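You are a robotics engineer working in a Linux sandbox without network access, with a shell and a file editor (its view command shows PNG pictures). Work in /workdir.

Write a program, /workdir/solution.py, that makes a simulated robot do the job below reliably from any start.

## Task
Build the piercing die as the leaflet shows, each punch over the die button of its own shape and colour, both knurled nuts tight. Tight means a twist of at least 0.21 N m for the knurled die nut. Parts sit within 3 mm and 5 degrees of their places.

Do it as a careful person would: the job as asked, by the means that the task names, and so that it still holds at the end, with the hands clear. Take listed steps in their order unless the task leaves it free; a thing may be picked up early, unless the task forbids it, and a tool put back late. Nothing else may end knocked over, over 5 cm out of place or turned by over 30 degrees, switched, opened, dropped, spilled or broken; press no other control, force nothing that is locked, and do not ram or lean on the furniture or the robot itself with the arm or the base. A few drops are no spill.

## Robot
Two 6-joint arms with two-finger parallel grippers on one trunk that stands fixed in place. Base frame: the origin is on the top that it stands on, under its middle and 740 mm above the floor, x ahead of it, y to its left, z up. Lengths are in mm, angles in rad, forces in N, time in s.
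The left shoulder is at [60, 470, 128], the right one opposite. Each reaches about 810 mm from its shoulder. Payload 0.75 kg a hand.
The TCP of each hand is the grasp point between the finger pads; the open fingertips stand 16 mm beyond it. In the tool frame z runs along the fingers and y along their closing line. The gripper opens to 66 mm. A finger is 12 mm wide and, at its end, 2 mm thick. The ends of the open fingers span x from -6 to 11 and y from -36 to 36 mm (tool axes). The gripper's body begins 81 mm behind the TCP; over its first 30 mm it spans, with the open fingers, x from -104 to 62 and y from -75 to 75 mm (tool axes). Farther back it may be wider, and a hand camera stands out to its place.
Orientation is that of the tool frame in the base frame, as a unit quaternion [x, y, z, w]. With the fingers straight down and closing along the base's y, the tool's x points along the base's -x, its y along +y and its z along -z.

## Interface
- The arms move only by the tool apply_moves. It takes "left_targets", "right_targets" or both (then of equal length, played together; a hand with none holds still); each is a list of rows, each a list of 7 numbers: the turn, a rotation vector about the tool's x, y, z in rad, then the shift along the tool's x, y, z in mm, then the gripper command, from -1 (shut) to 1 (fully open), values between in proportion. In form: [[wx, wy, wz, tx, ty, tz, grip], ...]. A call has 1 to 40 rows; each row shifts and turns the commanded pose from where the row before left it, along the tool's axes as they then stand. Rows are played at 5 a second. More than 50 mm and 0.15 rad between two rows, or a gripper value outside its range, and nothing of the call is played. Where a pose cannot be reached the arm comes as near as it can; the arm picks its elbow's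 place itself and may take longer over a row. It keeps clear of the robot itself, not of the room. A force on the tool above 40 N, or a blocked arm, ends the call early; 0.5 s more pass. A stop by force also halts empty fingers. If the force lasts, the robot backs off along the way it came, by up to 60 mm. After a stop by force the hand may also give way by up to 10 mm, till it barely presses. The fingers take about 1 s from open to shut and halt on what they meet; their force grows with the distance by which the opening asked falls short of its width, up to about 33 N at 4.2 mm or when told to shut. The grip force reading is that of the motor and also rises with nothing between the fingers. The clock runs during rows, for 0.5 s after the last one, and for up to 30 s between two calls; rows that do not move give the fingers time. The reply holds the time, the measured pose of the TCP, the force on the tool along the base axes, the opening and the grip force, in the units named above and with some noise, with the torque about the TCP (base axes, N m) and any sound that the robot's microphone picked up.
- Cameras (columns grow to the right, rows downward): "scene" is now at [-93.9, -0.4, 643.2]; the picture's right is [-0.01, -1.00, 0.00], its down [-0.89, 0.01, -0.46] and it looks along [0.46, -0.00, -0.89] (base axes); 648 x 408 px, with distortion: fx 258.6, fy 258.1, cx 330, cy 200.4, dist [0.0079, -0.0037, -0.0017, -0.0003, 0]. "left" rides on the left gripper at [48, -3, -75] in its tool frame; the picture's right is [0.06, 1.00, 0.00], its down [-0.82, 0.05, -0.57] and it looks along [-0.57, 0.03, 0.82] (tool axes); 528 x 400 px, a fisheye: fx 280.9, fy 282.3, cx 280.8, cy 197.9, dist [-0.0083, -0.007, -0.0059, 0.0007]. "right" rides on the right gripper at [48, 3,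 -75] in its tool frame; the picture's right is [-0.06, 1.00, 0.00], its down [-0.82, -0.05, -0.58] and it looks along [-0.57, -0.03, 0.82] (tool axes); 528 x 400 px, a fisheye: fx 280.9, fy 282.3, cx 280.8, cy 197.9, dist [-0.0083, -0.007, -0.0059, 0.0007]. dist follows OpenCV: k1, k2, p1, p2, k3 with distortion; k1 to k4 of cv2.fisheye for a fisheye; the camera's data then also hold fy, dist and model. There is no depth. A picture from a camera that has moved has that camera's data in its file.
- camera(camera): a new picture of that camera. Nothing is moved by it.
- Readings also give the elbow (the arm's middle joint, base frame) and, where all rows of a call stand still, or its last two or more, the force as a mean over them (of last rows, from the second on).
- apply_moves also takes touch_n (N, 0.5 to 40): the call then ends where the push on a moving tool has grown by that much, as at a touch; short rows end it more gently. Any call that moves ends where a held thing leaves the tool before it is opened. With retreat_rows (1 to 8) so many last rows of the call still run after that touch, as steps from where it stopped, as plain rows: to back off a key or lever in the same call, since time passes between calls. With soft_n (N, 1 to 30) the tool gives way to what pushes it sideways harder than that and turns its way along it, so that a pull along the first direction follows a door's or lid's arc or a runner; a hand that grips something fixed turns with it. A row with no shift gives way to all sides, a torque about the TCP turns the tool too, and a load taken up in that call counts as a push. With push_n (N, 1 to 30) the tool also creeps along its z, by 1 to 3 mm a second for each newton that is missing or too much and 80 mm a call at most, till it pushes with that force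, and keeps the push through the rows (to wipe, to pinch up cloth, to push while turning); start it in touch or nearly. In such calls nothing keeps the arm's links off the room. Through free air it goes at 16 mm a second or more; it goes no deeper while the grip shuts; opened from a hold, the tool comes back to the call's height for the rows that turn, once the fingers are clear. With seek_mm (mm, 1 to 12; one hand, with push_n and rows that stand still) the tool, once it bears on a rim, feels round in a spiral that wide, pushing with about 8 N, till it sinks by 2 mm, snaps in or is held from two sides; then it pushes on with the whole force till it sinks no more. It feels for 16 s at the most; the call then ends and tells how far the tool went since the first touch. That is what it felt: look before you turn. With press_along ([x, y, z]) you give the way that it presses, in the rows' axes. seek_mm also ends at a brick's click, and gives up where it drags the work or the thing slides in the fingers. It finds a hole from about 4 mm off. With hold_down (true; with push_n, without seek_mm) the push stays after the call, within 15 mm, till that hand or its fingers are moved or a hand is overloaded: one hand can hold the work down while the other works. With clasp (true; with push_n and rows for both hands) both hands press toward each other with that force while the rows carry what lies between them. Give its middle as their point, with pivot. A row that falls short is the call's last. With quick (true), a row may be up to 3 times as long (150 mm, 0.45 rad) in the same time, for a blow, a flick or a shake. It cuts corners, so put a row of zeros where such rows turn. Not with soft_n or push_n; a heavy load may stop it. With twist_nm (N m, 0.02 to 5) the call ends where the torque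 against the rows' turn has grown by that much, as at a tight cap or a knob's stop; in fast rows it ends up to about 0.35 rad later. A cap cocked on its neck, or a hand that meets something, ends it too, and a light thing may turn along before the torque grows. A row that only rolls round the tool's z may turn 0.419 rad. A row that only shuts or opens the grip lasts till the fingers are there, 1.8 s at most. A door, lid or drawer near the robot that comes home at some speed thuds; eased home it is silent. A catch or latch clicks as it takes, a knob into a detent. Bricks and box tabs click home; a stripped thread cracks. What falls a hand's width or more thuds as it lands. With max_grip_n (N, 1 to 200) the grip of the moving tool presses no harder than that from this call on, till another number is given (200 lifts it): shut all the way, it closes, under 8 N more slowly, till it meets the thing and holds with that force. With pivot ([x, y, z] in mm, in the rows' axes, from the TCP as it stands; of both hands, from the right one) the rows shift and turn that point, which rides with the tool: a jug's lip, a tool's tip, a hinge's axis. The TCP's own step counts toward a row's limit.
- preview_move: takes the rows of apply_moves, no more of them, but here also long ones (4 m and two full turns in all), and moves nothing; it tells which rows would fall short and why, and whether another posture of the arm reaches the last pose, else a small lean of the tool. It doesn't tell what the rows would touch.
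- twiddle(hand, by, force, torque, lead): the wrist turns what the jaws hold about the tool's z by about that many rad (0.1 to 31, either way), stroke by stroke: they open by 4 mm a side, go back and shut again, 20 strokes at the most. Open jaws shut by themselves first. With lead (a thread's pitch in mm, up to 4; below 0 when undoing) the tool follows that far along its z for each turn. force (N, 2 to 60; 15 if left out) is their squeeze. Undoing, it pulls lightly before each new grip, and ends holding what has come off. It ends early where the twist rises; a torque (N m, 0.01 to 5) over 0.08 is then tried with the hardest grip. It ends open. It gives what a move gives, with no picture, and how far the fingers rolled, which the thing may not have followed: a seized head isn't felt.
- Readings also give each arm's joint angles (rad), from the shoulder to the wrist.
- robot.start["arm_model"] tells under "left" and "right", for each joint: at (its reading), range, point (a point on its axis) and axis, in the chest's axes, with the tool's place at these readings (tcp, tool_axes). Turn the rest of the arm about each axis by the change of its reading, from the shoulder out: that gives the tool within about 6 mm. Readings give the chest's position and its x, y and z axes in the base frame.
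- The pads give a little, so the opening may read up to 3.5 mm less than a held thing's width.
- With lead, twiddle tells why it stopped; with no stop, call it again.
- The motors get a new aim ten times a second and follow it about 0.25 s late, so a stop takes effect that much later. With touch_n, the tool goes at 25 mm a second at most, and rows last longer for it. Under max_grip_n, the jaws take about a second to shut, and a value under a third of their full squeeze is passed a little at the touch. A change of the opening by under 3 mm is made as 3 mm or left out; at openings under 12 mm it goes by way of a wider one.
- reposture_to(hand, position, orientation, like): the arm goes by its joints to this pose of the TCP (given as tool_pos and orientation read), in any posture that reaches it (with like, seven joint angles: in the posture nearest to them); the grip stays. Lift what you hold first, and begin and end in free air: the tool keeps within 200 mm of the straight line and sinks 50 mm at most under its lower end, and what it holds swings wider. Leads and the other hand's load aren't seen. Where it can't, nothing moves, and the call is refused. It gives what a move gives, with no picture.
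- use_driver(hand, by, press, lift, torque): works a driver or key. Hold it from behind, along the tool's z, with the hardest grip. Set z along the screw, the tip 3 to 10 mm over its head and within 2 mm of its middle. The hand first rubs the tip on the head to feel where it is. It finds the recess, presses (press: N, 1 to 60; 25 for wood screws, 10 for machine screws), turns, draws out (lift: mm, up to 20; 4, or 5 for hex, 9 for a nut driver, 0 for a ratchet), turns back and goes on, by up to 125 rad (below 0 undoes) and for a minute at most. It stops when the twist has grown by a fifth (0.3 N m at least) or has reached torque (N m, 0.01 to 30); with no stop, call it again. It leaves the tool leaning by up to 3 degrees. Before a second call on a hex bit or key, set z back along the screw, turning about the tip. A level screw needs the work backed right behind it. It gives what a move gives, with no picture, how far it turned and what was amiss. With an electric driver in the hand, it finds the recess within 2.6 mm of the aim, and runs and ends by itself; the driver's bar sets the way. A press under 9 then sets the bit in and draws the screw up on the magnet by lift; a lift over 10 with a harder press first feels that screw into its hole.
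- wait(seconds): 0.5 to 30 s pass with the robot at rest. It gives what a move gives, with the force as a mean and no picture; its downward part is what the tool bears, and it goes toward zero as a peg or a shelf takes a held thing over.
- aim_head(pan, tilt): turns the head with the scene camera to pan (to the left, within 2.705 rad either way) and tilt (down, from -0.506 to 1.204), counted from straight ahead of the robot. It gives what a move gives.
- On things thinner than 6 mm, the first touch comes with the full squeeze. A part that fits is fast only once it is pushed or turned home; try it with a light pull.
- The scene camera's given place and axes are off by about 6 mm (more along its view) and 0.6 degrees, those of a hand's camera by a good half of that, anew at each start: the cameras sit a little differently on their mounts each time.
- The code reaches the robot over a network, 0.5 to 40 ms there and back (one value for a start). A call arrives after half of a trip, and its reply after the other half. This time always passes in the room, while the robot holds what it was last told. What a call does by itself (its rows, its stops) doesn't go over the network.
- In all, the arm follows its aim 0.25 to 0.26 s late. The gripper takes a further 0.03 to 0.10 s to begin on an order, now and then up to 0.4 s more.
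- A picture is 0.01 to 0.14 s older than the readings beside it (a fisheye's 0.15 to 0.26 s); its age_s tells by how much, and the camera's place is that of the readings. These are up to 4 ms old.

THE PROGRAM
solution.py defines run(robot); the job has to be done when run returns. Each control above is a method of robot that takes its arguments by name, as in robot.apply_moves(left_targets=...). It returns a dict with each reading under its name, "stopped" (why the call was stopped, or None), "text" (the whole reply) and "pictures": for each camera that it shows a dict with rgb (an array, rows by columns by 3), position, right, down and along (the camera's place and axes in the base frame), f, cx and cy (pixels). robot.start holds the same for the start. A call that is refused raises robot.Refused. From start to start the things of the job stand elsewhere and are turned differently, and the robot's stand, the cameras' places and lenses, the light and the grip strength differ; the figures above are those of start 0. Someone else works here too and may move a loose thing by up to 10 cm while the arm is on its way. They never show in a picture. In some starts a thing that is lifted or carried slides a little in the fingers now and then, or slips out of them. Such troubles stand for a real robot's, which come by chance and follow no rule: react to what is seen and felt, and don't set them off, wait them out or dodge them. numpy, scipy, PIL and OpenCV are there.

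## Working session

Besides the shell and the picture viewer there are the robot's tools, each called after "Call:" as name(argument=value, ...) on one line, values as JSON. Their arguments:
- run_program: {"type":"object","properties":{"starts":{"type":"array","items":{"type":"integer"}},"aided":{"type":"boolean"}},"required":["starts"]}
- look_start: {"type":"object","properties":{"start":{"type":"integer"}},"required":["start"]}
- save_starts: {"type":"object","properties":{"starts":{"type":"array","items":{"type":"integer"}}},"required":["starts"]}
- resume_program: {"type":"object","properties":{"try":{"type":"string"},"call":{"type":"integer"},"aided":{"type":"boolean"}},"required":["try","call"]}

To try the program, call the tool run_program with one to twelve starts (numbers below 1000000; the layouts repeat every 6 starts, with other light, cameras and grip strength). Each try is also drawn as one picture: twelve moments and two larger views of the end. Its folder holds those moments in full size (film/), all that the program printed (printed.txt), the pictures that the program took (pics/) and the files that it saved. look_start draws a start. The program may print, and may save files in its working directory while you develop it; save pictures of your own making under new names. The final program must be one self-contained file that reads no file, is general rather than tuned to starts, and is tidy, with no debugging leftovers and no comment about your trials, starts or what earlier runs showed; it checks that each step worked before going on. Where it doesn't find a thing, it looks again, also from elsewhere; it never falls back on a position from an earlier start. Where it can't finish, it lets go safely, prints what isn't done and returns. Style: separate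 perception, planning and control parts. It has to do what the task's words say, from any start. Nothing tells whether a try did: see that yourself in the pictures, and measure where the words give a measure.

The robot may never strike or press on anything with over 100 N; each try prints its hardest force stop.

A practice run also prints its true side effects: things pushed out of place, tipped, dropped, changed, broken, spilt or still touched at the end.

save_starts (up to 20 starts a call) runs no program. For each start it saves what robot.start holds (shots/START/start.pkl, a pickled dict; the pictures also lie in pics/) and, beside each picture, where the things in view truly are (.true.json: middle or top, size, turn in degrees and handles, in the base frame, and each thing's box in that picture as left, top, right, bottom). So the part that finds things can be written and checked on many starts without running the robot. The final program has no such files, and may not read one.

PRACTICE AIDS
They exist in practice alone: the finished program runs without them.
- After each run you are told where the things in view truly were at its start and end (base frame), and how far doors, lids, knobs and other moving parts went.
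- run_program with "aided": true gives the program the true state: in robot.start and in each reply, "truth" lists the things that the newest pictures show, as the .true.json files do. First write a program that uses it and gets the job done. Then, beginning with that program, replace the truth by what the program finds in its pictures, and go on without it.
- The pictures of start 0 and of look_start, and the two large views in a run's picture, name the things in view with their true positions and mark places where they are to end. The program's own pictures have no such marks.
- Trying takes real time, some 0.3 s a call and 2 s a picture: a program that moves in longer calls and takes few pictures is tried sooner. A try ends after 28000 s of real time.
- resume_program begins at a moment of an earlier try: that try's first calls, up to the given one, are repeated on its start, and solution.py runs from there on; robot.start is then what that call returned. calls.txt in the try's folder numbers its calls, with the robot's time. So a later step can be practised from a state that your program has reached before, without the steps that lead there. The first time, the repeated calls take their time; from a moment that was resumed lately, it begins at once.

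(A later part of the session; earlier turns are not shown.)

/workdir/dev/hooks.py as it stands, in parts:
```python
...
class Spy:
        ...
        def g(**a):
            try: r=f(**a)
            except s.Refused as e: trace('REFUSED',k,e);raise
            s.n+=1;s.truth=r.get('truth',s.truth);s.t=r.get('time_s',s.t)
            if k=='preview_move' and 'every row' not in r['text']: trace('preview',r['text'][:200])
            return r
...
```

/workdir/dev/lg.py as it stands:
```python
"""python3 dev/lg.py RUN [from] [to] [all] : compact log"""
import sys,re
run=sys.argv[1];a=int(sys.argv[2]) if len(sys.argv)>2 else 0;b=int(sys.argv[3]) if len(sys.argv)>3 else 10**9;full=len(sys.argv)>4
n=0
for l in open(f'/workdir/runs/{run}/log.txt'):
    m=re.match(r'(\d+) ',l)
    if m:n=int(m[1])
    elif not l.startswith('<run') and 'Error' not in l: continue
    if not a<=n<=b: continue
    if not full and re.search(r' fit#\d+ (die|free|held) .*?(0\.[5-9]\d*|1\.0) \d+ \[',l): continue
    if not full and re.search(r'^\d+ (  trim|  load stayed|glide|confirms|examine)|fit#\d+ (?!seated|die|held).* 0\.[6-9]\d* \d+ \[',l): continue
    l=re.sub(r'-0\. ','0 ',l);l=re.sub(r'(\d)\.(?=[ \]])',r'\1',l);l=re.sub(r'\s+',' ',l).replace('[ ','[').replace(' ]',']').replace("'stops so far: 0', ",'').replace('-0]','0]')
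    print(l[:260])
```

Call:
run_program(starts=[0,1,2,3,4,5], aided=true)

```text
start 0: the program ran to its end; ended at 1260 s after 1036 calls; force stops 2, the hardest at 40 N; side effects: none; picture: runs/018_start0/film.png
truly, at the start (base frame, mm): die pillar middle [70.0, -305.0, 56.0], turned 90.0 degrees; die pillar middle [70.0, -267.0, 56.0], turned 90.0 degrees; round die button middle [134.0, -205.0, 10.0], turned 123.0 degrees; diamond die button middle [208.0, -89.0, 10.0], turned 66.0 degrees; cross die button middle [173.0, -305.0, 10.0], turned 85.0 degrees; bronze stripper middle [289.0, -172.0, 5.0], turned 91.0 degrees; pillar spring middle [338.0, 41.0, 23.0], turned 91.0 degrees; pillar spring middle [279.0, 132.0, 23.0], turned 81.0 degrees; punch plate middle [198.0, 310.0, 23.0], turned 90.0 degrees; round piercing punch middle [70.0, -185.0, 30.0], turned 90.0 degrees; diamond piercing punch middle [70.0, -143.0, 30.0], turned 90.0 degrees; cross piercing punch middle [70.0, -227.0, 30.0], turned 90.0 degrees; top shoe middle [55.0, 223.0, 17.0], turned 61.0 degrees; knurled die nut middle [268.0, 208.0, 10.0], turned -95.0 degrees; knurled die nut middle [286.0, 266.0, 10.0], turned -121.0 degrees
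truly, at the end (base frame, mm): die pillar middle [140.0, -35.0, 55.0], turned 43.0 degrees; die pillar middle [140.0, 135.0, 55.0], turned -46.0 degrees; diamond die button middle [140.0, 50.0, 22.0], turned 180.0 degrees; cross die button middle [140.0, 84.0, 22.0], turned 90.0 degrees; bronze stripper middle [140.0, 50.0, 40.0], turned 90.0 degrees; pillar spring middle [140.0, -35.0, 45.0], turned 61.0 degrees; pillar spring middle [140.0, 135.0, 45.0], turned 64.0 degrees; punch plate middle [139.0, 50.0, 90.0], turned 90.0 degrees; round piercing punch middle [139.0, 16.0, 64.0], turned 90.0 degrees; diamond piercing punch middle [70.0, -143.0, 30.0], turned 90.0 degrees; cross piercing punch middle [70.0, -227.0, 30.0], turned 90.0 degrees; top shoe middle [55.0, 223.0, 17.0], turned 61.0 degrees; knurled die nut middle [268.0, 208.0, 10.0], turned -95.0 degrees; knurled die nut middle [286.0, 266.0, 10.0], turned -121.0 degrees; leaflet middle [-174.0, -18.0, 133.0], turned 88.0 degrees
the right arm was stopped: stopped in row 6 (right hand): the held thing left the tool; the commanded pose is now the measured one
the left arm was stopped: out of reach
the left arm was stopped: out of reach
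the left arm was stopped: out of reach
the left arm was stopped: out of reach
the left arm was stopped: out of reach
  self._drive([np.array([np.interp(at, range(count + 1), column) for column in zip(*postures)]) for at in stations])
    ~~~~~~~~~~~^^^^^^^^^^^^^^^^^^^^^^^^^^^^^^^^^^^^^^^^^^^^^^^^^^^^^^^^^^^^^^^^^^^^^^^^^^^^^^^^^^^^^^^^^^^^^^^^^^^^^^^
  File "solution.py", line 1625, in _drive
    raise Setback(f'the {self.side} arm was stopped: {stop}')
<run_path>.Setback: the left arm was stopped: out of reach

END 1036 1336s

start 1: the program ran to its end; ended at 1717 s after 1513 calls; force stops 0; side effects: pd nut is still touched; picture: runs/018_start1/film.png
truly, at the start (base frame, mm): die pillar middle [70.0, -305.0, 56.0], turned 90.0 degrees; die pillar middle [70.0, -267.0, 56.0], turned 90.0 degrees; round die button middle [179.0, -224.0, 10.0], turned 52.0 degrees; diamond die button middle [145.0, -102.0, 10.0], turned 89.0 degrees; cross die button middle [160.0, -306.0, 10.0], turned 62.0 degrees; bronze stripper middle [275.0, -155.0, 5.0], turned 86.0 degrees; pillar spring middle [163.0, -159.0, 23.0], turned 69.0 degrees; pillar spring middle [249.0, 83.0, 23.0], turned 55.0 degrees; punch plate middle [167.0, 314.0, 23.0], turned 89.0 degrees; round piercing punch middle [70.0, -185.0, 30.0], turned 90.0 degrees; diamond piercing punch middle [70.0, -143.0, 30.0], turned 90.0 degrees; cross piercing punch middle [70.0, -227.0, 30.0], turned 90.0 degrees; top shoe middle [70.0, 223.0, 17.0], turned 67.0 degrees; knurled die nut middle [262.0, 244.0, 10.0], turned -105.0 degrees; knurled die nut middle [332.0, 199.0, 10.0], turned -89.0 degrees
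truly, at the end (base frame, mm): die pillar middle [140.0, -35.0, 55.0], turned 88.0 degrees; die pillar middle [140.0, 135.0, 55.0], turned -63.0 degrees; bronze stripper middle [140.0, 50.0, 40.0], turned 90.0 degrees; pillar spring middle [140.0, -35.0, 45.0], turned 76.0 degrees; pillar spring middle [140.0, 135.0, 45.0], turned 39.0 degrees; punch plate middle [139.0, 50.0, 90.0], turned 90.0 degrees; top shoe middle [139.0, 50.0, 106.0], turned 90.0 degrees; knurled die nut middle [139.0, 108.0, 117.0], turned 68.0 degrees; knurled die nut middle [332.0, 199.0, 10.0], turned -89.0 degrees; leaflet middle [-172.0, -22.0, 133.0], turned 86.0 degrees
the diamond punch has slipped
"solution.py", line 2062, in screw
    stop = self.roll(total / 2, 0.2, twist_nm=0.3) if careful else self.roll(total / 2, 0.4)
           ~~~~~~~~~^^^^^^^^^^^^^^^^^^^^^^^^^^^^^^
  File "solution.py", line 1763, in roll
    return self._send([[0, 0, float(angle / count), 0, 0, 0, grip]] * count, **options)
                                    ~~~~~~^~~~~~~
ZeroDivisionError: float division by zero

END 1513 2639s

start 2: the program ran to its end; ended at 518 s after 441 calls; force stops 1, the hardest at 40 N; side effects: none; picture: runs/018_start2/film.png
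truly, at the start (base frame, mm): die pillar middle [230.0, 355.0, 56.0], turned -90.0 degrees; die pillar middle [230.0, 317.0, 56.0], turned -90.0 degrees; round die button middle [163.0, 139.0, 10.0], turned -96.0 degrees; diamond die button middle [177.0, 193.0, 10.0], turned -79.0 degrees; cross die button middle [18.0, 322.0, 10.0], turned -57.0 degrees; bronze stripper middle [75.0, 268.0, 5.0], turned -95.0 degrees; pillar spring middle [69.0, 114.0, 23.0], turned -97.0 degrees; pillar spring middle [18.0, 115.0, 23.0], turned -87.0 degrees; punch plate middle [126.0, -244.0, 23.0], turned -78.0 degrees; round piercing punch middle [230.0, 235.0, 30.0], turned -90.0 degrees; diamond piercing punch middle [230.0, 193.0, 30.0], turned -90.0 degrees; cross piercing punch middle [230.0, 277.0, 30.0], turned -90.0 degrees; top shoe middle [277.0, -192.0, 17.0], turned -112.0 degrees; knurled die nut middle [-20.0, -106.0, 10.0], turned 52.0 degrees; knurled die nut middle [48.0, -305.0, 10.0], turned 84.0 degrees; leaflet middle [485.0, 66.0, 133.0], turned -96.0 degrees
truly, at the end (base frame, mm): die pillar middle [160.0, 85.0, 55.0], turned -75.0 degrees; die pillar middle [160.0, -85.0, 55.0], turned -121.0 degrees; round die button middle [160.0, 34.0, 22.0], turned -180.0 degrees; diamond die button middle [160.0, 0.0, 22.0], turned 180.0 degrees; cross die button middle [-20.0, 262.0, 10.0], turned -57.0 degrees; bronze stripper middle [75.0, 268.0, 5.0], turned -95.0 degrees; pillar spring middle [69.0, 114.0, 23.0], turned -97.0 degrees; pillar spring middle [18.0, 115.0, 23.0], turned -87.0 degrees; punch plate middle [126.0, -244.0, 23.0], turned -78.0 degrees; round piercing punch middle [230.0, 235.0, 30.0], turned -90.0 degrees; diamond piercing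 punch middle [230.0, 193.0, 30.0], turned -90.0 degrees; cross piercing punch middle [230.0, 277.0, 30.0], turned -90.0 degrees; top shoe middle [277.0, -192.0, 17.0], turned -112.0 degrees; knurled die nut middle [-20.0, -106.0, 10.0], turned 52.0 degrees; knurled die nut middle [48.0, -305.0, 10.0], turned 84.0 degrees; leaflet middle [485.0, 66.0, 133.0], turned -96.0 degrees
the cross button is not where it was
  self._drive([np.array([np.interp(at, range(count + 1), column) for column in zip(*postures)]) for at in stations])
    ~~~~~~~~~~~^^^^^^^^^^^^^^^^^^^^^^^^^^^^^^^^^^^^^^^^^^^^^^^^^^^^^^^^^^^^^^^^^^^^^^^^^^^^^^^^^^^^^^^^^^^^^^^^^^^^^^^
  File "solution.py", line 1625, in _drive
    raise Setback(f'the {self.side} arm was stopped: {stop}')
<run_path>.Setback: the left arm was stopped: out of reach

END 441 514s

start 3: the program ran to its end; ended at 1598 s after 1422 calls; force stops 0; side effects: pd nut is still touched; picture: runs/018_start3/film.png
truly, at the start (base frame, mm): die pillar middle [230.0, 355.0, 56.0], turned -90.0 degrees; die pillar middle [230.0, 317.0, 56.0], turned -90.0 degrees; round die button middle [58.0, 159.0, 10.0], turned -92.0 degrees; diamond die button middle [170.0, 209.0, 10.0], turned -110.0 degrees; cross die button middle [183.0, 268.0, 10.0], turned -85.0 degrees; bronze stripper middle [-21.0, 260.0, 5.0], turned -89.0 degrees; pillar spring middle [104.0, 166.0, 23.0], turned -75.0 degrees; pillar spring middle [71.0, 78.0, 23.0], turned -91.0 degrees; punch plate middle [147.0, -282.0, 23.0], turned -89.0 degrees; round piercing punch middle [230.0, 235.0, 30.0], turned -90.0 degrees; diamond piercing punch middle [230.0, 193.0, 30.0], turned -90.0 degrees; cross piercing punch middle [230.0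, 277.0, 30.0], turned -90.0 degrees; top shoe middle [277.0, -211.0, 17.0], turned -76.0 degrees; knurled die nut middle [45.0, -101.0, 10.0], turned 76.0 degrees; knurled die nut middle [62.0, -266.0, 10.0], turned 110.0 degrees; screw carton middle [545.0, 460.0, 30.0], turned -85.0 degrees
truly, at the end (base frame, mm): die pillar middle [159.0, -85.0, 55.0], turned -131.0 degrees; die pillar middle [160.0, 85.0, 55.0], turned -89.0 degrees; bronze stripper middle [160.0, 0.0, 40.0], turned -90.0 degrees; pillar spring middle [159.0, 85.0, 45.0], turned -76.0 degrees; pillar spring middle [159.0, -85.0, 45.0], turned -91.0 degrees; punch plate middle [159.0, 0.0, 90.0], turned -90.0 degrees; round piercing punch middle [159.0, 34.0, 64.0], turned -105.0 degrees; diamond piercing punch middle [159.0, 0.0, 64.0], turned -90.0 degrees; cross piercing punch middle [159.0, -34.0, 64.0], turned 180.0 degrees; top shoe middle [159.0, 0.0, 106.0], turned -90.0 degrees; knurled die nut middle [45.0, -101.0, 10.0], turned 76.0 degrees; knurled die nut middle [158.0, -58.0, 118.0], turned -26.0 degrees; leaflet middle [474.0, 19.0, 133.0], turned -86.0 degrees; screw carton middle [545.0, 460.0, 30.0], turned -85.0 degrees
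the cross punch does not go in
"solution.py", line 2062, in screw
    stop = self.roll(total / 2, 0.2, twist_nm=0.3) if careful else self.roll(total / 2, 0.4)
           ~~~~~~~~~^^^^^^^^^^^^^^^^^^^^^^^^^^^^^^
  File "solution.py", line 1763, in roll
    return self._send([[0, 0, float(angle / count), 0, 0, 0, grip]] * count, **options)
                                    ~~~~~~^~~~~~~
ZeroDivisionError: float division by zero

END 1422 2048s

start 4: the program ran to its end; ended at 925 s after 835 calls; force stops 0; side effects: pd stripper is still touched; picture: runs/018_start4/film.png
truly, at the start (base frame, mm): die pillar middle [230.0, 405.0, 56.0], turned -90.0 degrees; die pillar middle [230.0, 367.0, 56.0], turned -90.0 degrees; round die button middle [176.0, 248.0, 10.0], turned -72.0 degrees; diamond die button middle [164.0, 198.0, 10.0], turned -67.0 degrees; cross die button middle [145.0, 313.0, 10.0], turned -93.0 degrees; bronze stripper middle [29.0, 299.0, 5.0], turned -118.0 degrees; pillar spring middle [51.0, 151.0, 23.0], turned -59.0 degrees; pillar spring middle [-8.0, 120.0, 23.0], turned -60.0 degrees; punch plate middle [113.0, -222.0, 23.0], turned -80.0 degrees; round piercing punch middle [230.0, 285.0, 30.0], turned -90.0 degrees; diamond piercing punch middle [230.0, 243.0, 30.0], turned -90.0 degrees; cross piercing punch middle [230.0, 327.0, 30.0], turned -90.0 degrees; top shoe middle [229.0, -262.0, 17.0], turned -80.0 degrees; knurled die nut middle [-7.0, -90.0, 10.0], turned 103.0 degrees; knurled die nut middle [-26.0, -172.0, 10.0], turned 68.0 degrees; leaflet middle [461.0, 158.0, 133.0], turned -100.0 degrees
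truly, at the end (base frame, mm): die pillar middle [160.0, -35.0, 55.0], turned 103.0 degrees; die pillar middle [160.0, 135.0, 55.0], turned -88.0 degrees; round die button middle [160.0, 84.0, 23.0], turned -180.0 degrees; diamond die button middle [160.0, 50.0, 22.0], turned -90.0 degrees; cross die button middle [160.0, 16.0, 23.0], turned -90.0 degrees; bronze stripper middle [158.0, 53.0, 78.0], turned -90.0 degrees; pillar spring middle [51.0, 151.0, 23.0], turned -59.0 degrees; pillar spring middle [-8.0, 120.0, 23.0], turned -60.0 degrees; punch plate middle [113.0, -222.0, 23.0], turned -80.0 degrees; round piercing punch middle [230.0, 285.0, 30.0], turned -90.0 degrees; diamond piercing punch middle [230.0, 243.0, 30.0], turned -90.0 degrees; top shoe middle [229.0, -262.0, 17.0], turned -80.0 degrees; knurled die nut middle [-7.0, -90.0, 10.0], turned 103.0 degrees; knurled die nut middle [-26.0, -172.0, 10.0], turned 68.0 degrees; leaflet middle [461.0, 158.0, 133.0], turned -100.0 degrees
the stripper does not go in
ine 2172, in recover
    arm.set_down(self.planner(arm.load).resting_place(arm.side, arm.load.pose, invert(arm.held)))
                 ~~~~~~~~~~~~~~~~~~~~~~~~~~~~~~~~~~~~^^^^^^^^^^^^^^^^^^^^^^^^^^^^^^^^^^^^^^^^^^^
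  File "solution.py", line 1467, in resting_place
    raise Setback(f'there is no room to put the {self.kind.name} down')
<run_path>.Setback: there is no room to put the stripper down

END 835 963s

start 5: the program ran to its end; ended at 1856 s after 1648 calls; force stops 0; side effects: pd top is still touched; picture: runs/018_start5/film.png
truly, at the start (base frame, mm): die pillar middle [230.0, 305.0, 56.0], turned -90.0 degrees; die pillar middle [230.0, 267.0, 56.0], turned -90.0 degrees; round die button middle [130.0, 223.0, 10.0], turned -88.0 degrees; diamond die button middle [165.0, 110.0, 10.0], turned -118.0 degrees; cross die button middle [172.0, 165.0, 10.0], turned -122.0 degrees; bronze stripper middle [34.0, 195.0, 5.0], turned -76.0 degrees; pillar spring middle [77.0, 63.0, 23.0], turned -88.0 degrees; pillar spring middle [44.0, -78.0, 23.0], turned -71.0 degrees; punch plate middle [147.0, -305.0, 23.0], turned -75.0 degrees; round piercing punch middle [230.0, 185.0, 30.0], turned -90.0 degrees; diamond piercing punch middle [230.0, 143.0, 30.0], turned -90.0 degrees; cross piercing punch middle [230.0, 227.0, 30.0], turned -90.0 degrees; top shoe middle [270.0, -260.0, 17.0], turned -104.0 degrees; knurled die nut middle [24.0, -179.0, 10.0], turned 85.0 degrees; knurled die nut middle [29.0, -316.0, 10.0], turned 109.0 degrees; leaflet middle [472.0, -13.0, 133.0], turned -85.0 degrees
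truly, at the end (base frame, mm): die pillar middle [160.0, -134.0, 55.0], turned -121.0 degrees; die pillar middle [160.0, 36.0, 55.0], turned -88.0 degrees; bronze stripper middle [160.0, -50.0, 40.0], turned -90.0 degrees; pillar spring middle [160.0, 36.0, 45.0], turned -163.0 degrees; pillar spring middle [160.0, -134.0, 45.0], turned -35.0 degrees; punch plate middle [160.0, -49.0, 90.0], turned -90.0 degrees; round piercing punch middle [160.0, -15.0, 64.0], turned -121.0 degrees; diamond piercing punch middle [160.0, -49.0, 64.0], turned -90.0 degrees; cross piercing punch middle [160.0, -83.0, 64.0], turned -90.0 degrees; top shoe middle [159.0, -48.0, 149.0], turned -90.0 degrees; knurled die nut middle [24.0, -179.0, 10.0], turned 85.0 degrees; knurled die nut middle [29.0, -316.0, 10.0], turned 109.0 degrees; leaflet middle [472.0, -13.0, 133.0], turned -85.0 degrees; screw carton middle [545.0, 410.0, 30.0], turned -85.0 degrees
the spring has slipped
the diamond punch does not go in
the top shoe does not go in
ine 2172, in recover
    arm.set_down(self.planner(arm.load).resting_place(arm.side, arm.load.pose, invert(arm.held)))
                 ~~~~~~~~~~~~~~~~~~~~~~~~~~~~~~~~~~~~^^^^^^^^^^^^^^^^^^^^^^^^^^^^^^^^^^^^^^^^^^^
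  File "solution.py", line 1467, in resting_place
    raise Setback(f'there is no room to put the {self.kind.name} down')
<run_path>.Setback: there is no room to put the top shoe down

END 1648 2662s
```

```bash
cd /workdir && for s in 0 1 2 3 4 5; do echo == $s; python3 dev/lg.py 018_start$s | grep 'SETBACK\|MISS\|SLID\|SWUNG\|UNSEEN\|END\|run_path\|Error\|lost aim' | cut -c1-170; done
```

```text
== 0
92 load SWUNG 0.44 [0.5 0.1 0 0 0 0] 0.45 [0 0.1 -2 0 0 0] 0.55 [-3 0.1 2.9 0 -4.8 0] 
127 MISS 0 
135 load SLID 0.44 [0.9 0.1 0 0 0 0] 0.45 [0 0.1 0.9 0 0 0] 0.46 [-0.4 0.4 1.5 0 3.2 -0.1] 
172 load SWUNG 0.47 [0.9 0 0 0 0 0] 0.46 [0 0.1 1.5 0 0 0] 0.57 [0.4 -0.4 -4 0 3.7 0] 
268 lost aim ['stopped in row 6 (right hand): the held thing left the tool; the commanded pose is now the measured one'] 
269 SETBACK the right arm was stopped: stopped in row 6 (right hand): the held thing left the tool; the commanded pose is now the measured one 
410 MISS 0 
416 load SWUNG 0.38 [-2 0 0 0 0 0.1] 0.40 [0 0.1 -2.4 0 0 0.2] 0.53 [-0.9 -0.2 -2.2 0 6.1 -0.1] 
442 MISS 1 
483 MISS 2 
491 load SLID 0.40 [1.6 0.3 0 0 0 -0.1] 0.40 [0 0.1 1.8 0 0 0.2] 0.47 [-0.1 0 1.6 0 -5.4 0.1] 
520 load SLID 0.38 [-1.4 0.1 0 0 0 0] 0.41 [0 0 -2.3 0 0 -0.1] 0.49 [0.6 0.2 -0.9 0 -5.3 -0.1] 
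639 lost aim ['stops so far: 1, the hardest at 40 N', 'stopped in row 4 (right hand): the force on the tool passed its limit at 40 N (the readings are from after the stop
641 lost aim ['stops so far: 2, the hardest at 40 N', 'stopped in row 4 (right hand): the force on the tool passed its limit at 40 N (the readings are from after the stop
668 load SLID 0.66 [1.2 0 0 0 0 -0.1] 0.66 [0 0 0.1 0 0 -0.1] 0.72 [-0.1 0.1 0.4 0 -0.6 0.1] 
906 load SLID 0.54 [-1.5 0.1 0 0 0 0.1] 0.59 [0 -0.2 0.9 0 0 0.4] 0.63 [-0.5 -0.2 1 0 0.1 0.4] 
994 lost aim ['stops so far: 2, the hardest at 40 N'] 
995 SETBACK the left arm was stopped: out of reach 
1004 lost aim ['stops so far: 2, the hardest at 40 N'] 
1005 SETBACK the left arm was stopped: out of reach 
1015 lost aim ['stops so far: 2, the hardest at 40 N'] 
1016 SETBACK the left arm was stopped: out of reach 
1025 lost aim ['stops so far: 2, the hardest at 40 N'] 
1026 SETBACK the left arm was stopped: out of reach 
1035 lost aim ['stops so far: 2, the hardest at 40 N'] 
1036 SETBACK the left arm was stopped: out of reach 
<run_path>.Setback: the left arm was stopped: out of reach 
1036 END robot 1260s real 1336s 
== 1
91 load SWUNG 0.57 [1.7 0.2 0 0 0 0] 0.58 [0 0.1 -1 0.1 0 0] 0.78 [0.3 0.1 -0.3 0.1 -1.7 0] 
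111 MISS 0 
212 load SLID 0.70 [0.4 0 0 -0.1 0 0] 0.79 [0 0 0.7 -0.1 0 0] 0.85 [-0.4 0 0.3 0 1.7 0] 
279 load SLID 0.61 [-0.6 -0.8 0 0 0 0.1] 0.58 [0 -0.6 -1.3 0 0 0] 0.65 [-0.5 -0.8 0.2 0 -1.7 0.2] 
325 load SWUNG 0.57 [1.1 0 0 0 0 -0.2] 0.56 [0 0 1.7 0 0 -0.1] 0.68 [0 -0.1 1.2 0 -3.2 -0.2] 
355 MISS 0 
387 load SLID 0.58 [-1 0.2 0 0 0 0] 0.62 [0 0.2 -1.4 0 0 0] 0.62 [0.1 0.2 -1.4 0 -0.7 0] 
513 load SLID 0.77 [1.2 0 0 0 0 0] 0.76 [0 0 0.1 0 -0.1 0] 0.78 [0 0.1 0.3 0 -0.5 0.1] 
701 load SWUNG 0.49 [0 -0.2 0 0 0 0] 0.53 [0 -0.2 1.3 0 0 0] 0.61 [-0.8 0.1 3.2 0 -1.2 0] 
701 MISS 0 
764 load SWUNG 0.52 [-0.2 0.1 0 0 0 0] 0.57 [0 0 2.1 0 0 0] 0.62 [-0.2 0.1 0.8 0 -1.7 0] 
764 MISS 1 
853 load SWUNG 0.32 [-1.5 -0.3 0 0 0 -2.4] 0.29 [0 -0.5 -1.1 0 0 -2.4] 0.66 [-0.1 0 -0.7 0 -14.3 -0.3] 
859 load SLID 0.61 [-0.9 0 0 0 0 -0.1] 0.62 [0 -0.1 0.4 0 -0.1 -0.2] 0.63 [-1 -0.1 0.3 0 -0.4 -0.2] 
999 SETBACK the diamond punch has slipped 
1107 load SWUNG 0.55 [0 0.1 0 0.1 0 -2.4] 0.56 [0 0.1 0 0.1 0 -2.3] 0.67 [0.8 0.2 -1.1 0.1 -4.4 2.5] 
1153 load SLID 0.62 [1.2 -0.2 0 0 0 -0.5] 0.75 [0 -0.2 1.1 0 0 -0.4] 0.74 [-0.1 -0.1 0.6 0 -3.5 -0.3] 
1181 load SWUNG 0.52 [1.1 -0.3 0 0 0 -0.3] 0.51 [0 -0.2 1.1 0 0.1 0.3] 0.66 [-1.8 -0.2 2.4 0 0.4 -0.1] 
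1228 MISS 0 
1274 MISS 1 
1315 MISS 2 
1364 MISS 3 
1415 MISS 4 
ZeroDivisionError: float division by zero 
1513 END robot 1717s real 2639s 
== 2
83 load SWUNG 0.54 [-0.9 0 0 0.1 0 0] 0.49 [0 -0.2 -0.2 0 0 0] 0.66 [-1.9 -0.1 0.6 0.1 1.4 0] 
92 load SWUNG 0.54 [1.3 0.1 0 0 -0.1 0] 0.56 [0 -0.1 -0.3 -0.1 0 0] 0.72 [1.2 0.1 -0.7 0.1 -0.9 0] 
230 load SWUNG 0.43 [0 0.1 0 0 0 0.1] 0.44 [0 -0.1 0 0 0 0] 0.54 [1.3 0.3 -0.9 0 -2.3 0.1] 
234 load SLID 0.58 [-1.8 -0.3 0 0 0 0] 0.57 [0 -0.1 -3.3 0 0 0.1] 0.60 [-0.3 -0.3 -2.9 0 0.7 0.1] 
422 lost aim ['stops so far: 1, the hardest at 40 N', 'stopped in row 3 (left hand): the force on the tool passed its limit at 40 N (the readings are from after the stop)
435 SETBACK the cross button is not where it was 
440 lost aim ['stops so far: 1, the hardest at 40 N'] 
<run_path>.Setback: the cross button is not where it was 
<run_path>.Setback: the left arm was stopped: out of reach 
441 END robot 518s real 514s 
== 3
90 load SLID 0.49 [-0.7 -0.1 0 0 -0.1 0] 0.53 [0 0 -0.6 0 -0.1 0] 0.62 [0.2 0 -0.3 0 -0.8 0] 
131 load SLID 0.44 [1.4 -0.1 0 0 0 0] 0.47 [0 0 1.2 0 0 0] 0.54 [-0.8 -0.2 4.5 0 -4.8 0] 
153 load SLID 0.51 [0.8 0.3 0 -0.1 0 0] 0.59 [0 0.4 0.5 0 0 0] 0.61 [-0.6 0.4 0.8 0 0.2 0] 
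197 load SLID 0.58 [-0.6 -0.2 0 0.1 0 0] 0.56 [0 -0.1 -0.3 0.1 0 0] 0.61 [-0.2 -0.2 0.2 0.1 -1.1 0] 
224 load SLID 0.54 [-1 -0.1 0 0 0 0] 0.62 [0 0.2 -2.5 0 0 -0.1] 0.70 [0.9 -0.1 -2.8 0 1.6 0] 
310 load SWUNG 0.58 [0.2 0.1 0 0 0 0.1] 0.57 [0 0.1 0.1 0 0 0.1] 0.75 [0.4 0.1 1.1 0 1.1 0.1] 
343 load SLID 0.43 [-1.4 0.1 0 0 0 0] 0.45 [0 0.1 -3 0 0 0] 0.52 [-0.2 0.4 -1.7 0 3.2 0] 
415 MISS 0 
465 load SLID 0.57 [-0.6 -0.3 0 0 0 -0.1] 0.55 [0 0.5 -0.9 0 0 0] 0.60 [1.4 0.1 -3 0 1.1 0.1] 
508 load SLID 0.65 [0 0.1 0 0 0 0] 0.75 [0 -0.1 0.8 0 0 0.1] 0.75 [-0.1 -0.1 0.8 0 -0.2 0.1] 
512 load SLID 0.46 [-1 -0.3 0 0 0 0] 0.76 [0 0.1 -3.9 0 0 0.2] 0.79 [-0.2 0.1 -3.8 0 -0.2 0.2] 
659 load SLID 0.42 [-1.4 0.1 0 0 0 0] 0.54 [0 0 -2.8 0 0 0] 0.53 [1 -0.1 -4.5 0 0.8 0] 
1016 MISS 0 
1022 load SWUNG 0.50 [0.4 0.1 0 0.1 0 -1.4] 0.49 [0 0.1 0.4 0.1 0 -1.2] 0.65 [0.5 0 -0.5 0.1 -3.9 -1.4] 
1052 MISS 1 
1055 load SWUNG 0.56 [0.3 0 0 0 0 1.8] 0.57 [0 0 0.6 0 0 1.9] 0.67 [0.4 0 -0.3 0 -5.4 -1.7] 
1101 MISS 2 
1136 MISS 3 
1164 MISS 4 
1193 MISS 5 
1197 SETBACK the cross punch does not go in 
1201 load SWUNG 0.51 [0.4 -0.1 0 0 0 -2] 0.57 [0 -0.1 1.9 0 0 -1.8] 0.61 [-0.4 -0.1 2.5 0 -1 -1.8] 
1313 load SWUNG 0.56 [-0.1 -0.3 0 0 0 0.2] 0.56 [0 -0.4 0.1 0 0 0.1] 0.66 [-1.8 -0.3 2.5 0 0.9 0.1] 
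1317 load SLID 0.72 [-0.6 0.1 0 0 -0.1 0.2] 0.70 [0 0.1 -0.1 0 0 0.2] 0.72 [-0.7 0.1 0.1 0 -0.2 0.2] 
1389 load SWUNG 0.51 [-1 0 0 0 0 0] 0.58 [0 -0.2 -2.5 0 0 0] 0.75 [0.2 -0.2 -2.8 0 3.4 0] 
1411 lost aim ['stopped in row 4 (right hand): the held thing left the tool; the commanded pose is now the measured one'] 
1421 lost aim ['right hand out of reach, approached as far as the arm can: row 8 (row 8: joint 6 at its end (1 is at the shoulder); short by 1.0 mm and 0.14 rad)'] 
ZeroDivisionError: float division by zero 
1422 END robot 1598s real 2048s 
== 4
124 MISS 0 
195 load SLID 0.61 [-0.9 0.2 0 0 0 0] 0.60 [0 0.2 0.6 0 0 0] 0.70 [-0.2 0.3 0.3 0 1 0] 
228 MISS 0 
269 load SWUNG 0.50 [-0.4 0.1 0 0 0 0] 0.55 [0 0 1.7 0.1 0 0] 0.65 [-0.3 0.1 0.9 0.1 2.1 0] 
375 load SLID 0.56 [0.9 0 0 0 0 0] 0.58 [0 0.1 1.6 0 0 0.1] 0.62 [0.5 0 0.8 0 0.8 0] 
380 load SLID 0.48 [-0.9 0 0 0 0 -0.1] 0.60 [0 -0.1 -1.6 0 0 -0.1] 0.56 [-0.1 -0.1 -1.3 0 3.7 -0.1] 
401 MISS 0 
492 load SWUNG 0.52 [-0.6 -0.1 0 0 0 0.2] 0.58 [0 0.1 -1.1 0 0 0] 0.63 [0.2 0.2 -1.2 0 -1.2 0] 
581 load SWUNG 0.27 [-1.3 0.2 0 0 0 0.3] 0.28 [0 -0.1 -1.4 0 0 0.4] 0.71 [-0.1 0 -0.7 0 -34.1 -0.1] 
608 MISS 0 
651 load SLID 0.72 [-1 0 0 0 0 -0.3] 0.69 [0 0.1 -0.6 0 0.1 0] 0.77 [-0.8 0.1 -0.4 0 0.6 -0.1] 
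651 MISS 1 
659 load SLID 0.75 [-0.7 0.1 0 0 0 -0.1] 0.70 [0 0 0.1 0 0.1 -0.1] 0.77 [-0.7 0 0.3 0 0.4 -0.1] 
693 MISS 2 
739 load SLID 0.75 [-0.6 0 0 0 0 0.4] 0.75 [0 0 -0.2 0 0 0.4] 0.76 [-0.6 0 0 0 0 0.4] 
739 MISS 3 
747 load SWUNG 0.63 [0.7 -0.1 0 0 -0.2 0.1] 0.66 [0 -0.2 1 0 -0.1 0.2] 0.77 [-0.6 -0.2 -0.4 0 -2.6 0.1] 
793 MISS 4 
833 load SWUNG 0.34 [-1.2 0 0 0 0 -0.7] 0.59 [0 0 3.4 0 -0.1 0.3] 0.78 [-1.9 -0.1 3.5 0 -0.7 0.3] 
833 MISS 5 
834 SETBACK the stripper does not go in 
<run_path>.Setback: the stripper does not go in 
<run_path>.Setback: there is no room to put the stripper down 
835 END robot 924s real 963s 
== 5
219 load SWUNG 0.62 [0.4 -0.3 0 0 0 0] 0.63 [0 -0.3 0.7 0 0 -0.1] 0.74 [0 -0.2 0.7 0 -1.6 0] 
293 load SWUNG 0.54 [0.4 -0.1 0 0 0 0] 0.60 [0 0 1.4 0 0 0] 0.64 [0.3 0 0.9 0 1.5 0] 
415 MISS 0 
427 load SWUNG 0.54 [-0.2 0.1 0 0 0 0.2] 0.54 [0 0.2 -0.3 0 0 0.2] 0.66 [1.1 0.5 -1.3 0 -1.6 0] 
552 load SLID 0.69 [-0.2 0 0 0 0.1 0] 0.80 [0 -0.1 -0.4 0 0 0.3] 0.80 [-0.3 0 0.2 0 0.4 0.1] 
625 load SLID 0.62 [-0.7 0 0 0.1 0 0] 0.63 [0 0 0.7 0.1 0 0] 0.63 [-0.7 0 0.8 0 -1.1 0] 
707 SETBACK the spring has slipped 
760 load SLID 0.51 [-1.6 0.1 0 0 0 0] 0.52 [0 -0.1 0.3 0 0 0] 0.53 [-0.8 0 1.2 0 1 0] 
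833 load SWUNG 0.31 [-0.7 0.1 0 0 0 -0.3] 0.35 [0 -0.8 5.4 0 0 0.8] 0.71 [1.2 0 -0.7 0 -8.7 -0.2] 
1017 MISS 0 
1047 MISS 1 
1053 load SWUNG 0.34 [0.7 0 0 0 0 -1.5] 0.35 [0 -0.1 0.9 0 0 -1.7] 0.53 [0.3 0 0.1 0 -4.4 -2.5] 
1091 MISS 2 
1097 load SWUNG 0.39 [0.5 0.1 0 0 0 -5.1] 0.44 [0 0.1 0.9 0 0 -5.6] 0.55 [-0.3 0.1 0.8 0 -3.6 -2.4] 
1137 MISS 3 
1176 MISS 4 
1183 load SLID 0.45 [0.8 0.1 0 0 0 0.7] 0.53 [0 0 1.4 0 0 0.2] 0.62 [-0.3 0 2 0 1.9 -1] 
1225 load SWUNG 0.47 [0.3 0.1 0 0 0 -2.3] 0.51 [0 0.1 1.9 0 0 -2.6] 0.59 [-0.6 0.1 2.5 0 -3.2 -3.7] 
1225 MISS 5 
1226 SETBACK the diamond punch does not go in 
1421 load SWUNG 0.50 [-0.1 0 0 0 -0.1 0] 0.52 [0 0 0.4 0 -0.1 -0.1] 0.66 [-3.4 0.2 3.3 0 0.2 0] 
1451 MISS 0 
1497 MISS 1 
1541 MISS 2 
1572 MISS 3 
1605 MISS 4 
1642 MISS 5 
1647 SETBACK the top shoe does not go in 
<run_path>.Setback: the top shoe does not go in 
<run_path>.Setback: there is no room to put the top shoe down 
1648 END robot 1856s real 2662s 
```

```bash
cd /workdir && cat > dev/land.py <<'E'
"""compact landing summary per part"""
import sys,re
for run in sys.argv[1:]:
    print('==',run);out='';trims=0
    for l in open(f'/workdir/runs/{run}/log.txt'):
        m=re.match(r'(\d+) +(\S+) ?(.*)',l)
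        if not m: continue
        n,k,r=m.groups();v=[[float(x) for x in g.split()] for g in re.findall(r'\[([-\d. e+]+)\]',r)]
        if k=='leg':
            if out and 'L(' in out: print(out)
            w=r.split();i=w.index('left') if 'left' in w else w.index('right');import math
            out=f"{n} {' '.join(x[:5] for x in w[:i])} {w[i][0]}{round(math.hypot(*v[-1][3:5])/1.11,-1):.0f}:"
        elif k=='lined': out+=f' L({v[0][0]:.1f},{v[0][1]:.1f},{v[0][2]:.0f})'
        elif k=='sunk':
            out+=f' {v[0][2]:.1f}' + (f'({v[0][0]:.1f},{v[0][1]:.1f})' if out.endswith(')') and 'L(' in out[-16:] or v[0][2]<-2.8 else '')
        elif k=='down': out+=f' D{v[0][2]:.1f}'
        elif k=='HOME?': out+=' H'+','.join(f'{x:.1f}' for x in v[0][:5])
        elif k=='MISS': out+=' X'
        elif k=='home': out=re.sub(r' P\d+:\S+$','',out)+f' P{r.split()[0]}:{v[0][2]:.1f}'
        elif k.startswith('fit#') and r.startswith('seated') and 'H' in out[-45:]: out+=' S'+re.search(r'\d\.\d+',r)[0]+f':{v[0][2]:.1f}'
        elif k=='SETBACK': out+=' SETBACK'
    print(out)
E
python3 dev/land.py 018_start0 018_start1 018_start3 018_start4 018_start5 | sed 's/-0\.0/0/g;s/0\.0/0/g;s/0\./\./g' | cut -c1-330
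```

```text
== 018_start0
67 pilla r0: L(1.5,1.2,6) -2.4(.4,1.8) X L(0,1.1,5) -3.9(-.2,-1.1) D5.9 H-2.8,-1.8,2.0,-1.7,3.0 S.76:1.5
182 pilla r20: L(-.1,.6,2) -6.3(-.1,0) D1.1 H-.4,.6,.8,0,.3 S.84:.6
277 round butto r0: L(.2,-.1,3) -1.8(.4,.2) -3.7(.1,-.1) D4.8 H.3,-.1,4.2,-.3,-.2 P10:.1 S.74:.2
358 diamo butto r0: L(-.2,.6,3) 2.5(.7,2.3) 2.5 1.1 X L(-.1,.7,2) -1.1(.1,1.2) -.9 -1.2 X L(-.5,1.4,1) -1.1(-.1,1.9) -1.1 -1.6 -2.0 X L(.1,.7,2) -.8(-.4,-1.0) -3.6(-.3,-2.7) D6.4 H.1,1.8,3.8,.2,-.1 P25:.3 S.62:1.9
553 cross butto r10: L(.1,-.4,1) 0(-.4,-1.4) -2.2 -3.6(.2,-.7) D3.2 H0,-.3,3.1,-.4,0 P29:.6 S.67:2.1
647 strip r10: L(1.3,1.1,3) -.9(1.4,1.8) -8.8(.2,-.6) D.1 H0,.3,-.2,-.2,-.1 S.8:2.9
718 sprin l0: L(.1,-.2,3) -4.4(-.8,.2) D1.3 H.4,.3,1.4,-.2,-.2 S.78:2.4
783 sprin l10: L(-.1,-.2,4) -4.1(-1.0,.5) D1.7 H-.4,.5,1.5,.1,0 S.65:1.4
855 punch plate l0: L(-.2,-.4,4) -5.3(-1.6,1.7) D0 H.3,0,.7,.1,.1 S.72:-1.3
919 round punch r10: L(.2,.2,2) .3(-.2,-1.4) .1 -3.8(-.7,-.9) D.4 H-.8,.1,.5,-.2,.2 S.81:.5
1033 diamo punch l40: SETBACK
== 018_start1
67 pilla r0: L(.3,.6,3) 1.2(.4,2.4) X L(-.1,.6,1) -5.3(-.6,-1.6) D.8 H-.6,.3,.8,.2,-.1 S.82:.4
153 pilla r20: L(-.2,.6,4) -3.9(-.4,-.8) D1.0 H-1.3,1.1,1.6,.1,.2 S.83:1.1
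218 round butto r0: L(-.6,.4,3) .1(.2,2.3) -1.9 -4.2(-.1,.9) D4.3 H.5,-.7,2.9,.1,.3 P10:.3 S.74:.7
304 diamo butto r10: L(.3,.4,4) 3.4(.6,2.1) 3.1 2.3 X L(.2,1.0,4) 2.7(.1,.5) -1.1 -3.0(-.1,-1.0) D4.2 H-.4,.2,2.8,.2,.5 P10:-.2 S.68:.1
411 cross butto r10: L(0,.3,2) -.1(.1,.9) -3.8(.1,0) D4.7 H-.3,.3,4.7,.3,.1 P10:0 S.62:1.4
492 strip r10: L(1.1,.8,1) -7.2(.2,-.6) D-.2 H.3,-.1,-.2,.4,-.2 S.83:3.0
561 sprin l0: L(0,-.6,6) -3.8(-.2,-.4) D.5 H-.1,0,.4,0,.1 S.74:1.8
633 sprin r0: L(.1,.1,4) -5.2(-.2,-1.4) D-.6 H-.4,.1,2.5,1.3,-.3 X S.8:0 L(.4,1.2,4) -5.8(.3,.7) D2.0 H-.4,-.7,2.8,1.4,0 X S.8:0 L(.1,.5,4) -3.9(0,.6) D2.4 H-.2,-1.0,2.4,0,.1 S.73:1.7
832 punch plate l0: L(-.6,.4,2) -3.8(.5,-.9) D1.6 H-.3,.3,1.1,.1,-.2 S.78:-1.4
913 round punch r10: L(-.3,-.1,1) -4.2(-.2,-1.3) D.2 H0,-.1,.2,0,0 S.84:0
1024 diamo punch r10: L(-.2,.1,2) -5.1(-.2,.2) D-.7 H.5,0,-.6,0,-.2 S.84:.1
1088 cross punch r20: L(.1,-.1,1) -1.3(0,.4) -1.6 -1.2(.3,.4) D-1.3 H.8,.1,-.3,0,-.3 S.85:-.3
1161 top shoe l0: L(.7,.5,3) 1.4(2.2,-.2) -3.5(2.7,.3) D3.0 H.7,-1.6,2.8,0,-.1 X S0:0 L(.3,.3,4) 2.9(.4,.5) -5.8(1.6,1.3) D3.0 H.3,-1.1,3.0,-.3,.1 X S0:0 L(.6,-.1,4) 3.0(.4,-2.0) 3.1 3.0 3.0 X L(.2,-.8,4) 2.8(.1,-1.1) 2.9 3.0 -4.3(2.2,0) D2.8 H.8,-1.4,2.8,.2,.2 X S0:0 L(-.2,.2,4) 2.8(-.6,-1.0) 2.9 2.7 2.6 -6.1(2.3,1.2) D2.8 H.6,
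1456 nut l0: L(.3,.7,2) .1(0,.8)
== 018_start3
64 pilla l0: L(.3,-1.4,4) -4.4(-.5,1.5) D-.5 H-1.1,-.5,.7,-.1,.2 S.78:.6
137 pilla l10: L(0,-.4,2) -6.8(-.1,1.2) D1.0 H0,.3,.7,-.3,-.1 S.85:.4
203 round butto l0: L(.2,-.9,3) .3(.1,-2.0) -2.5 -4.1(.1,-.2) D5.2 H.1,-.1,5.1,-.1,-.3 P16:0 S.69:-.2
289 diamo butto l0: L(.2,-.7,2) .9(.1,-.8) -1.4 -3.8(.3,-.5) D4.7 H0,-.5,1.6,0,0 P16:0 S.69:2.4
369 cross butto l0: L(-.1,-.1,1) .8(.2,-.9) -.3 -2.5 X L(-.2,-.3,4) 1.2(1.5,-2.2) -2.1 -3.6(.2,-.7) D5.0 H-.6,-.4,4.0,0,.1 P16:-.2 S.56:2.7
491 strip l0: L(.4,-1.1,4) -5.2(0,.9) D-.1 H-.1,.2,-.1,.2,-.2 S.79:3.4
559 sprin l0: L(-.3,.4,4) .7(.2,-1.9) .2 -4.7(.1,-2.5) D0 H-.8,1.7,-.1,.3,.2 S.74:1.0
639 sprin l20: L(.7,.1,3) -4.7(1.0,-.6) D1.1 H.2,.2,1.0,-.1,-.1 S.7:.3
719 punch plate r0: L(.4,.1,3) -3.5(.8,-.1) D0 H.4,.2,.1,-.1,-.1 S.75:-.3
798 round punch l0: L(-.1,-.5,3) -6.6(.4,.1) D-.4 H0,-.3,-.5,0,.1 S.69:.3
869 diamo punch l0: L(.8,-.6,3) -1.2(-.1,.3) -6.5(-.2,1.2) D-.9 H-.8,-.3,-.8,0,0 S.86:0
965 cross punch l10: L(.3,-.1,3) .2(.6,-1.3) .1 -.3 X L(-.1,-.4,3) -.7(-.2,1.0) -.8 -1.4 X L(-.1,1.1,-0) -1.6(-.3,1.8) -2.1 -2.7 -3.5(0,2.2) D36.4 H.5,.4,36.3,-.1,-.1 X S.79:0 L(.3,-.3,2) -3.7(0,-1.0) D36.2 H.5,-.4,36.2,0,.2 X S.8:0 L(.1,-.7,4) -3.8(-.5,-1.8) D36.3 H-1.4,0,36.6,-.2,.4 X S.81:0 L(.1,.1,1) -3.8(-.3,1.9) D36.0 H2.0
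1222 cross punch l10: L(-.1,.3,2) -1.5(1.3,-1.6) -9.2(.4,-1.5) D.8 H.3,-.4,1.0,0,.2 S.86:-.1
1297 top shoe r0: L(-.2,.2,2) 2.0(-.2,-.3) -5.2(1.8,-.9) D1.9 H-.4,-.8,2.1,0,-.1 S.76:3.1
1368 nut r0: L(0,.1,1) -3.6(-.4,-.6)
== 018_start4
64 pilla l0: L(.6,-.6,3) -.7(-.1,1.3) X L(.8,-.3,3) -4.1(-.1,2.7) D.6 H-.1,.2,1.0,.3,0 S.88:.6
171 pilla l0: L(3.0,1.6,3) 1.6(2.7,2.5) X L(.2,-1.4,1) -5.8(-1.2,1.0) D.4 H2.1,1.3,1.9,.9,-1.8 S.82:1.5
275 round butto l0: L(.2,-.8,4) -1.6(-.3,.9) -3.4(0,.2) D4.2 H.1,.2,4.0,.1,.3 P10:0 S.72:1.2
354 diamo butto l10: L(0,-1.0,3) 1.4(-.4,-1.0) -.9 -2.5 X L(-.5,.8,3) -.3(-.5,.7) -2.5 -3.7(.1,.6) D5.0 H.4,.1,5.0,.1,-.1 P10:-.5 S.65:1.2
475 cross butto l0: L(.3,-1.0,4) -1.4(.1,1.0) -3.6(-.1,-.1) D5.3 H.6,0,5.3,-.1,-.1 P10:0 S.62:5.6
560 strip l0: L(-.2,-.1,1) -2.0(-.4,.4) -6.1(0,.3) D6.7 H.9,.3,7.0,.5,-.2 X L(.5,-.9,5) -3.5(.3,-.3) D6.5 H.8,.2,7.6,.3,-.3 X L(.1,0,0) -7.0(.5,-.6) D5.7 H.5,.3,6.1,-.2,-.3 X L(0,-.5,-0) 0(-.7,.8) -2.3 -7.1(.2,-.3) D5.5 H.3,.1,5.6,.2,-.7 X L(.2,.6,3) -4.0(.2,.5) D8.4 H1.0,.3,8.7,-.1,-.3 X L(.1,-.8,3) -1.0(-.4,2.0) -1.1 -2.2 -2.4
== 018_start5
64 pilla l0: L(-.2,-.4,2) -4.3(-.4,.8) D0 H-.7,-.4,.2,0,.2 S.86:.7
127 pilla l20: L(-.4,-.3,2) -4.4(0,.1) D.6 H.4,.3,.6,0,.1 S.9:1.0
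198 round butto l0: L(.1,0,-0) -2.9(-.2,-.2) D5.4 H-.1,-.1,5.3,-.3,0 P16:-.1 S.71:3.8
271 diamo butto l0: L(1.0,-.1,2) 1.3(.7,-1.5) -2.0 -2.9(-.2,-.1) D4.4 H-.5,.2,4.4,-.1,-.2 P16:.3 S.64:2.6
365 cross butto l10: L(-.2,-.2,2) .1(-.1,.1) -1.2 -2.1 X L(.3,-.1,1) -1.9(.1,.1) -2.6 -3.5(.5,-.5) D4.0 H.1,-.5,4.0,.2,-.1 P21:-.3 S.59:2.5
486 strip l10: L(0,-.2,4) -.9(.1,-.6) -8.2(.1,.5) D1.0 H-.2,.1,.5,-.1,-.3 S.81:3.3
558 sprin l0: L(-.2,-.2,4) -3.8(-.6,1.1) D.4 H.4,.6,1.0,-.1,-.1 S.8:.9
633 sprin r20: L(.4,.4,3) -4.4(0,-2.2) D-.6 SETBACK
740 sprin r0: L(-.1,.2,4) -4.4(1.4,-.8) D-.2 H-.2,.6,-.3,0,.1 S.66:-7.3
812 punch plate r0: L(-.1,.3,4) -4.2(.2,.3) D-.3 H-.1,-.1,-.3,.1,.1 S.75:-1.8
871 round punch l10: L(.4,-.5,2) -6.9(-1.3,1.3) D.1 H-.3,-.3,.2,.1,.3 S.85:-.5
950 diamo punch l10: L(.6,-1.1,4) .3(.5,-.5) 0 -.6 X L(.1,-.2,2) -.4(.7,-1.7) -.5 -.8 X L(.1,.3,0) -.8(.5,-2.5) -.9 -.9 -1.6 X L(-.1,-1.3,2) -.7(-.5,-.9) -1.0 -1.4 -1.5 X L(-.4,1.6,1) -1.5(.3,1.8) -1.6 -1.9 -2.1 -2.4 X L(.9,-.2,-1) -1.0(.7,.2) -1.0 -1.9 -2.8(-.9,2.7) D36.7 H.3,-.4,39.4,-3.0,-.7 X SETBACK
1251 diamo punch l10: L(-1.3,-1.4,-0) -2.4(-.3,-.5) -9.3(-.7,.7) D-.1 H.2,-.8,-.1,-.2,-.2 S.9:-.4
1325 cross punch l20: L(1.2,-1.1,3) -7.4(-.7,.5) D.5 H-.5,-.2,.5,-.2,0 S.89:0
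1401 top shoe r0: L(-.1,0,3) 2.5(.1,.5) 2.2 2.1 X L(-.1,.6,3) 2.4(.2,.5) -.9 -7.3(.8,-.5) D2.8 H-.3,.1,2.9,.2,-.2 X S0:0 L(.2,0,3) -4.5(.1,-.6) D2.6 H-.6,0,2.7,-.2,.1 X S0:0 L(0,.1,3) 1.9(.5,.2) -5.5(1.4,-.3) D2.5 H-.9,.1,2.7,-.1,0 X S0:0 L(-.1,0,3) -6.6(-.2,-1.1) D2.6 H-.4,0,2.7,-.2,.2 X S0:0 L(.1,-.1,3) 1.2(.6,-.4) -4.6(-.1,-.
```

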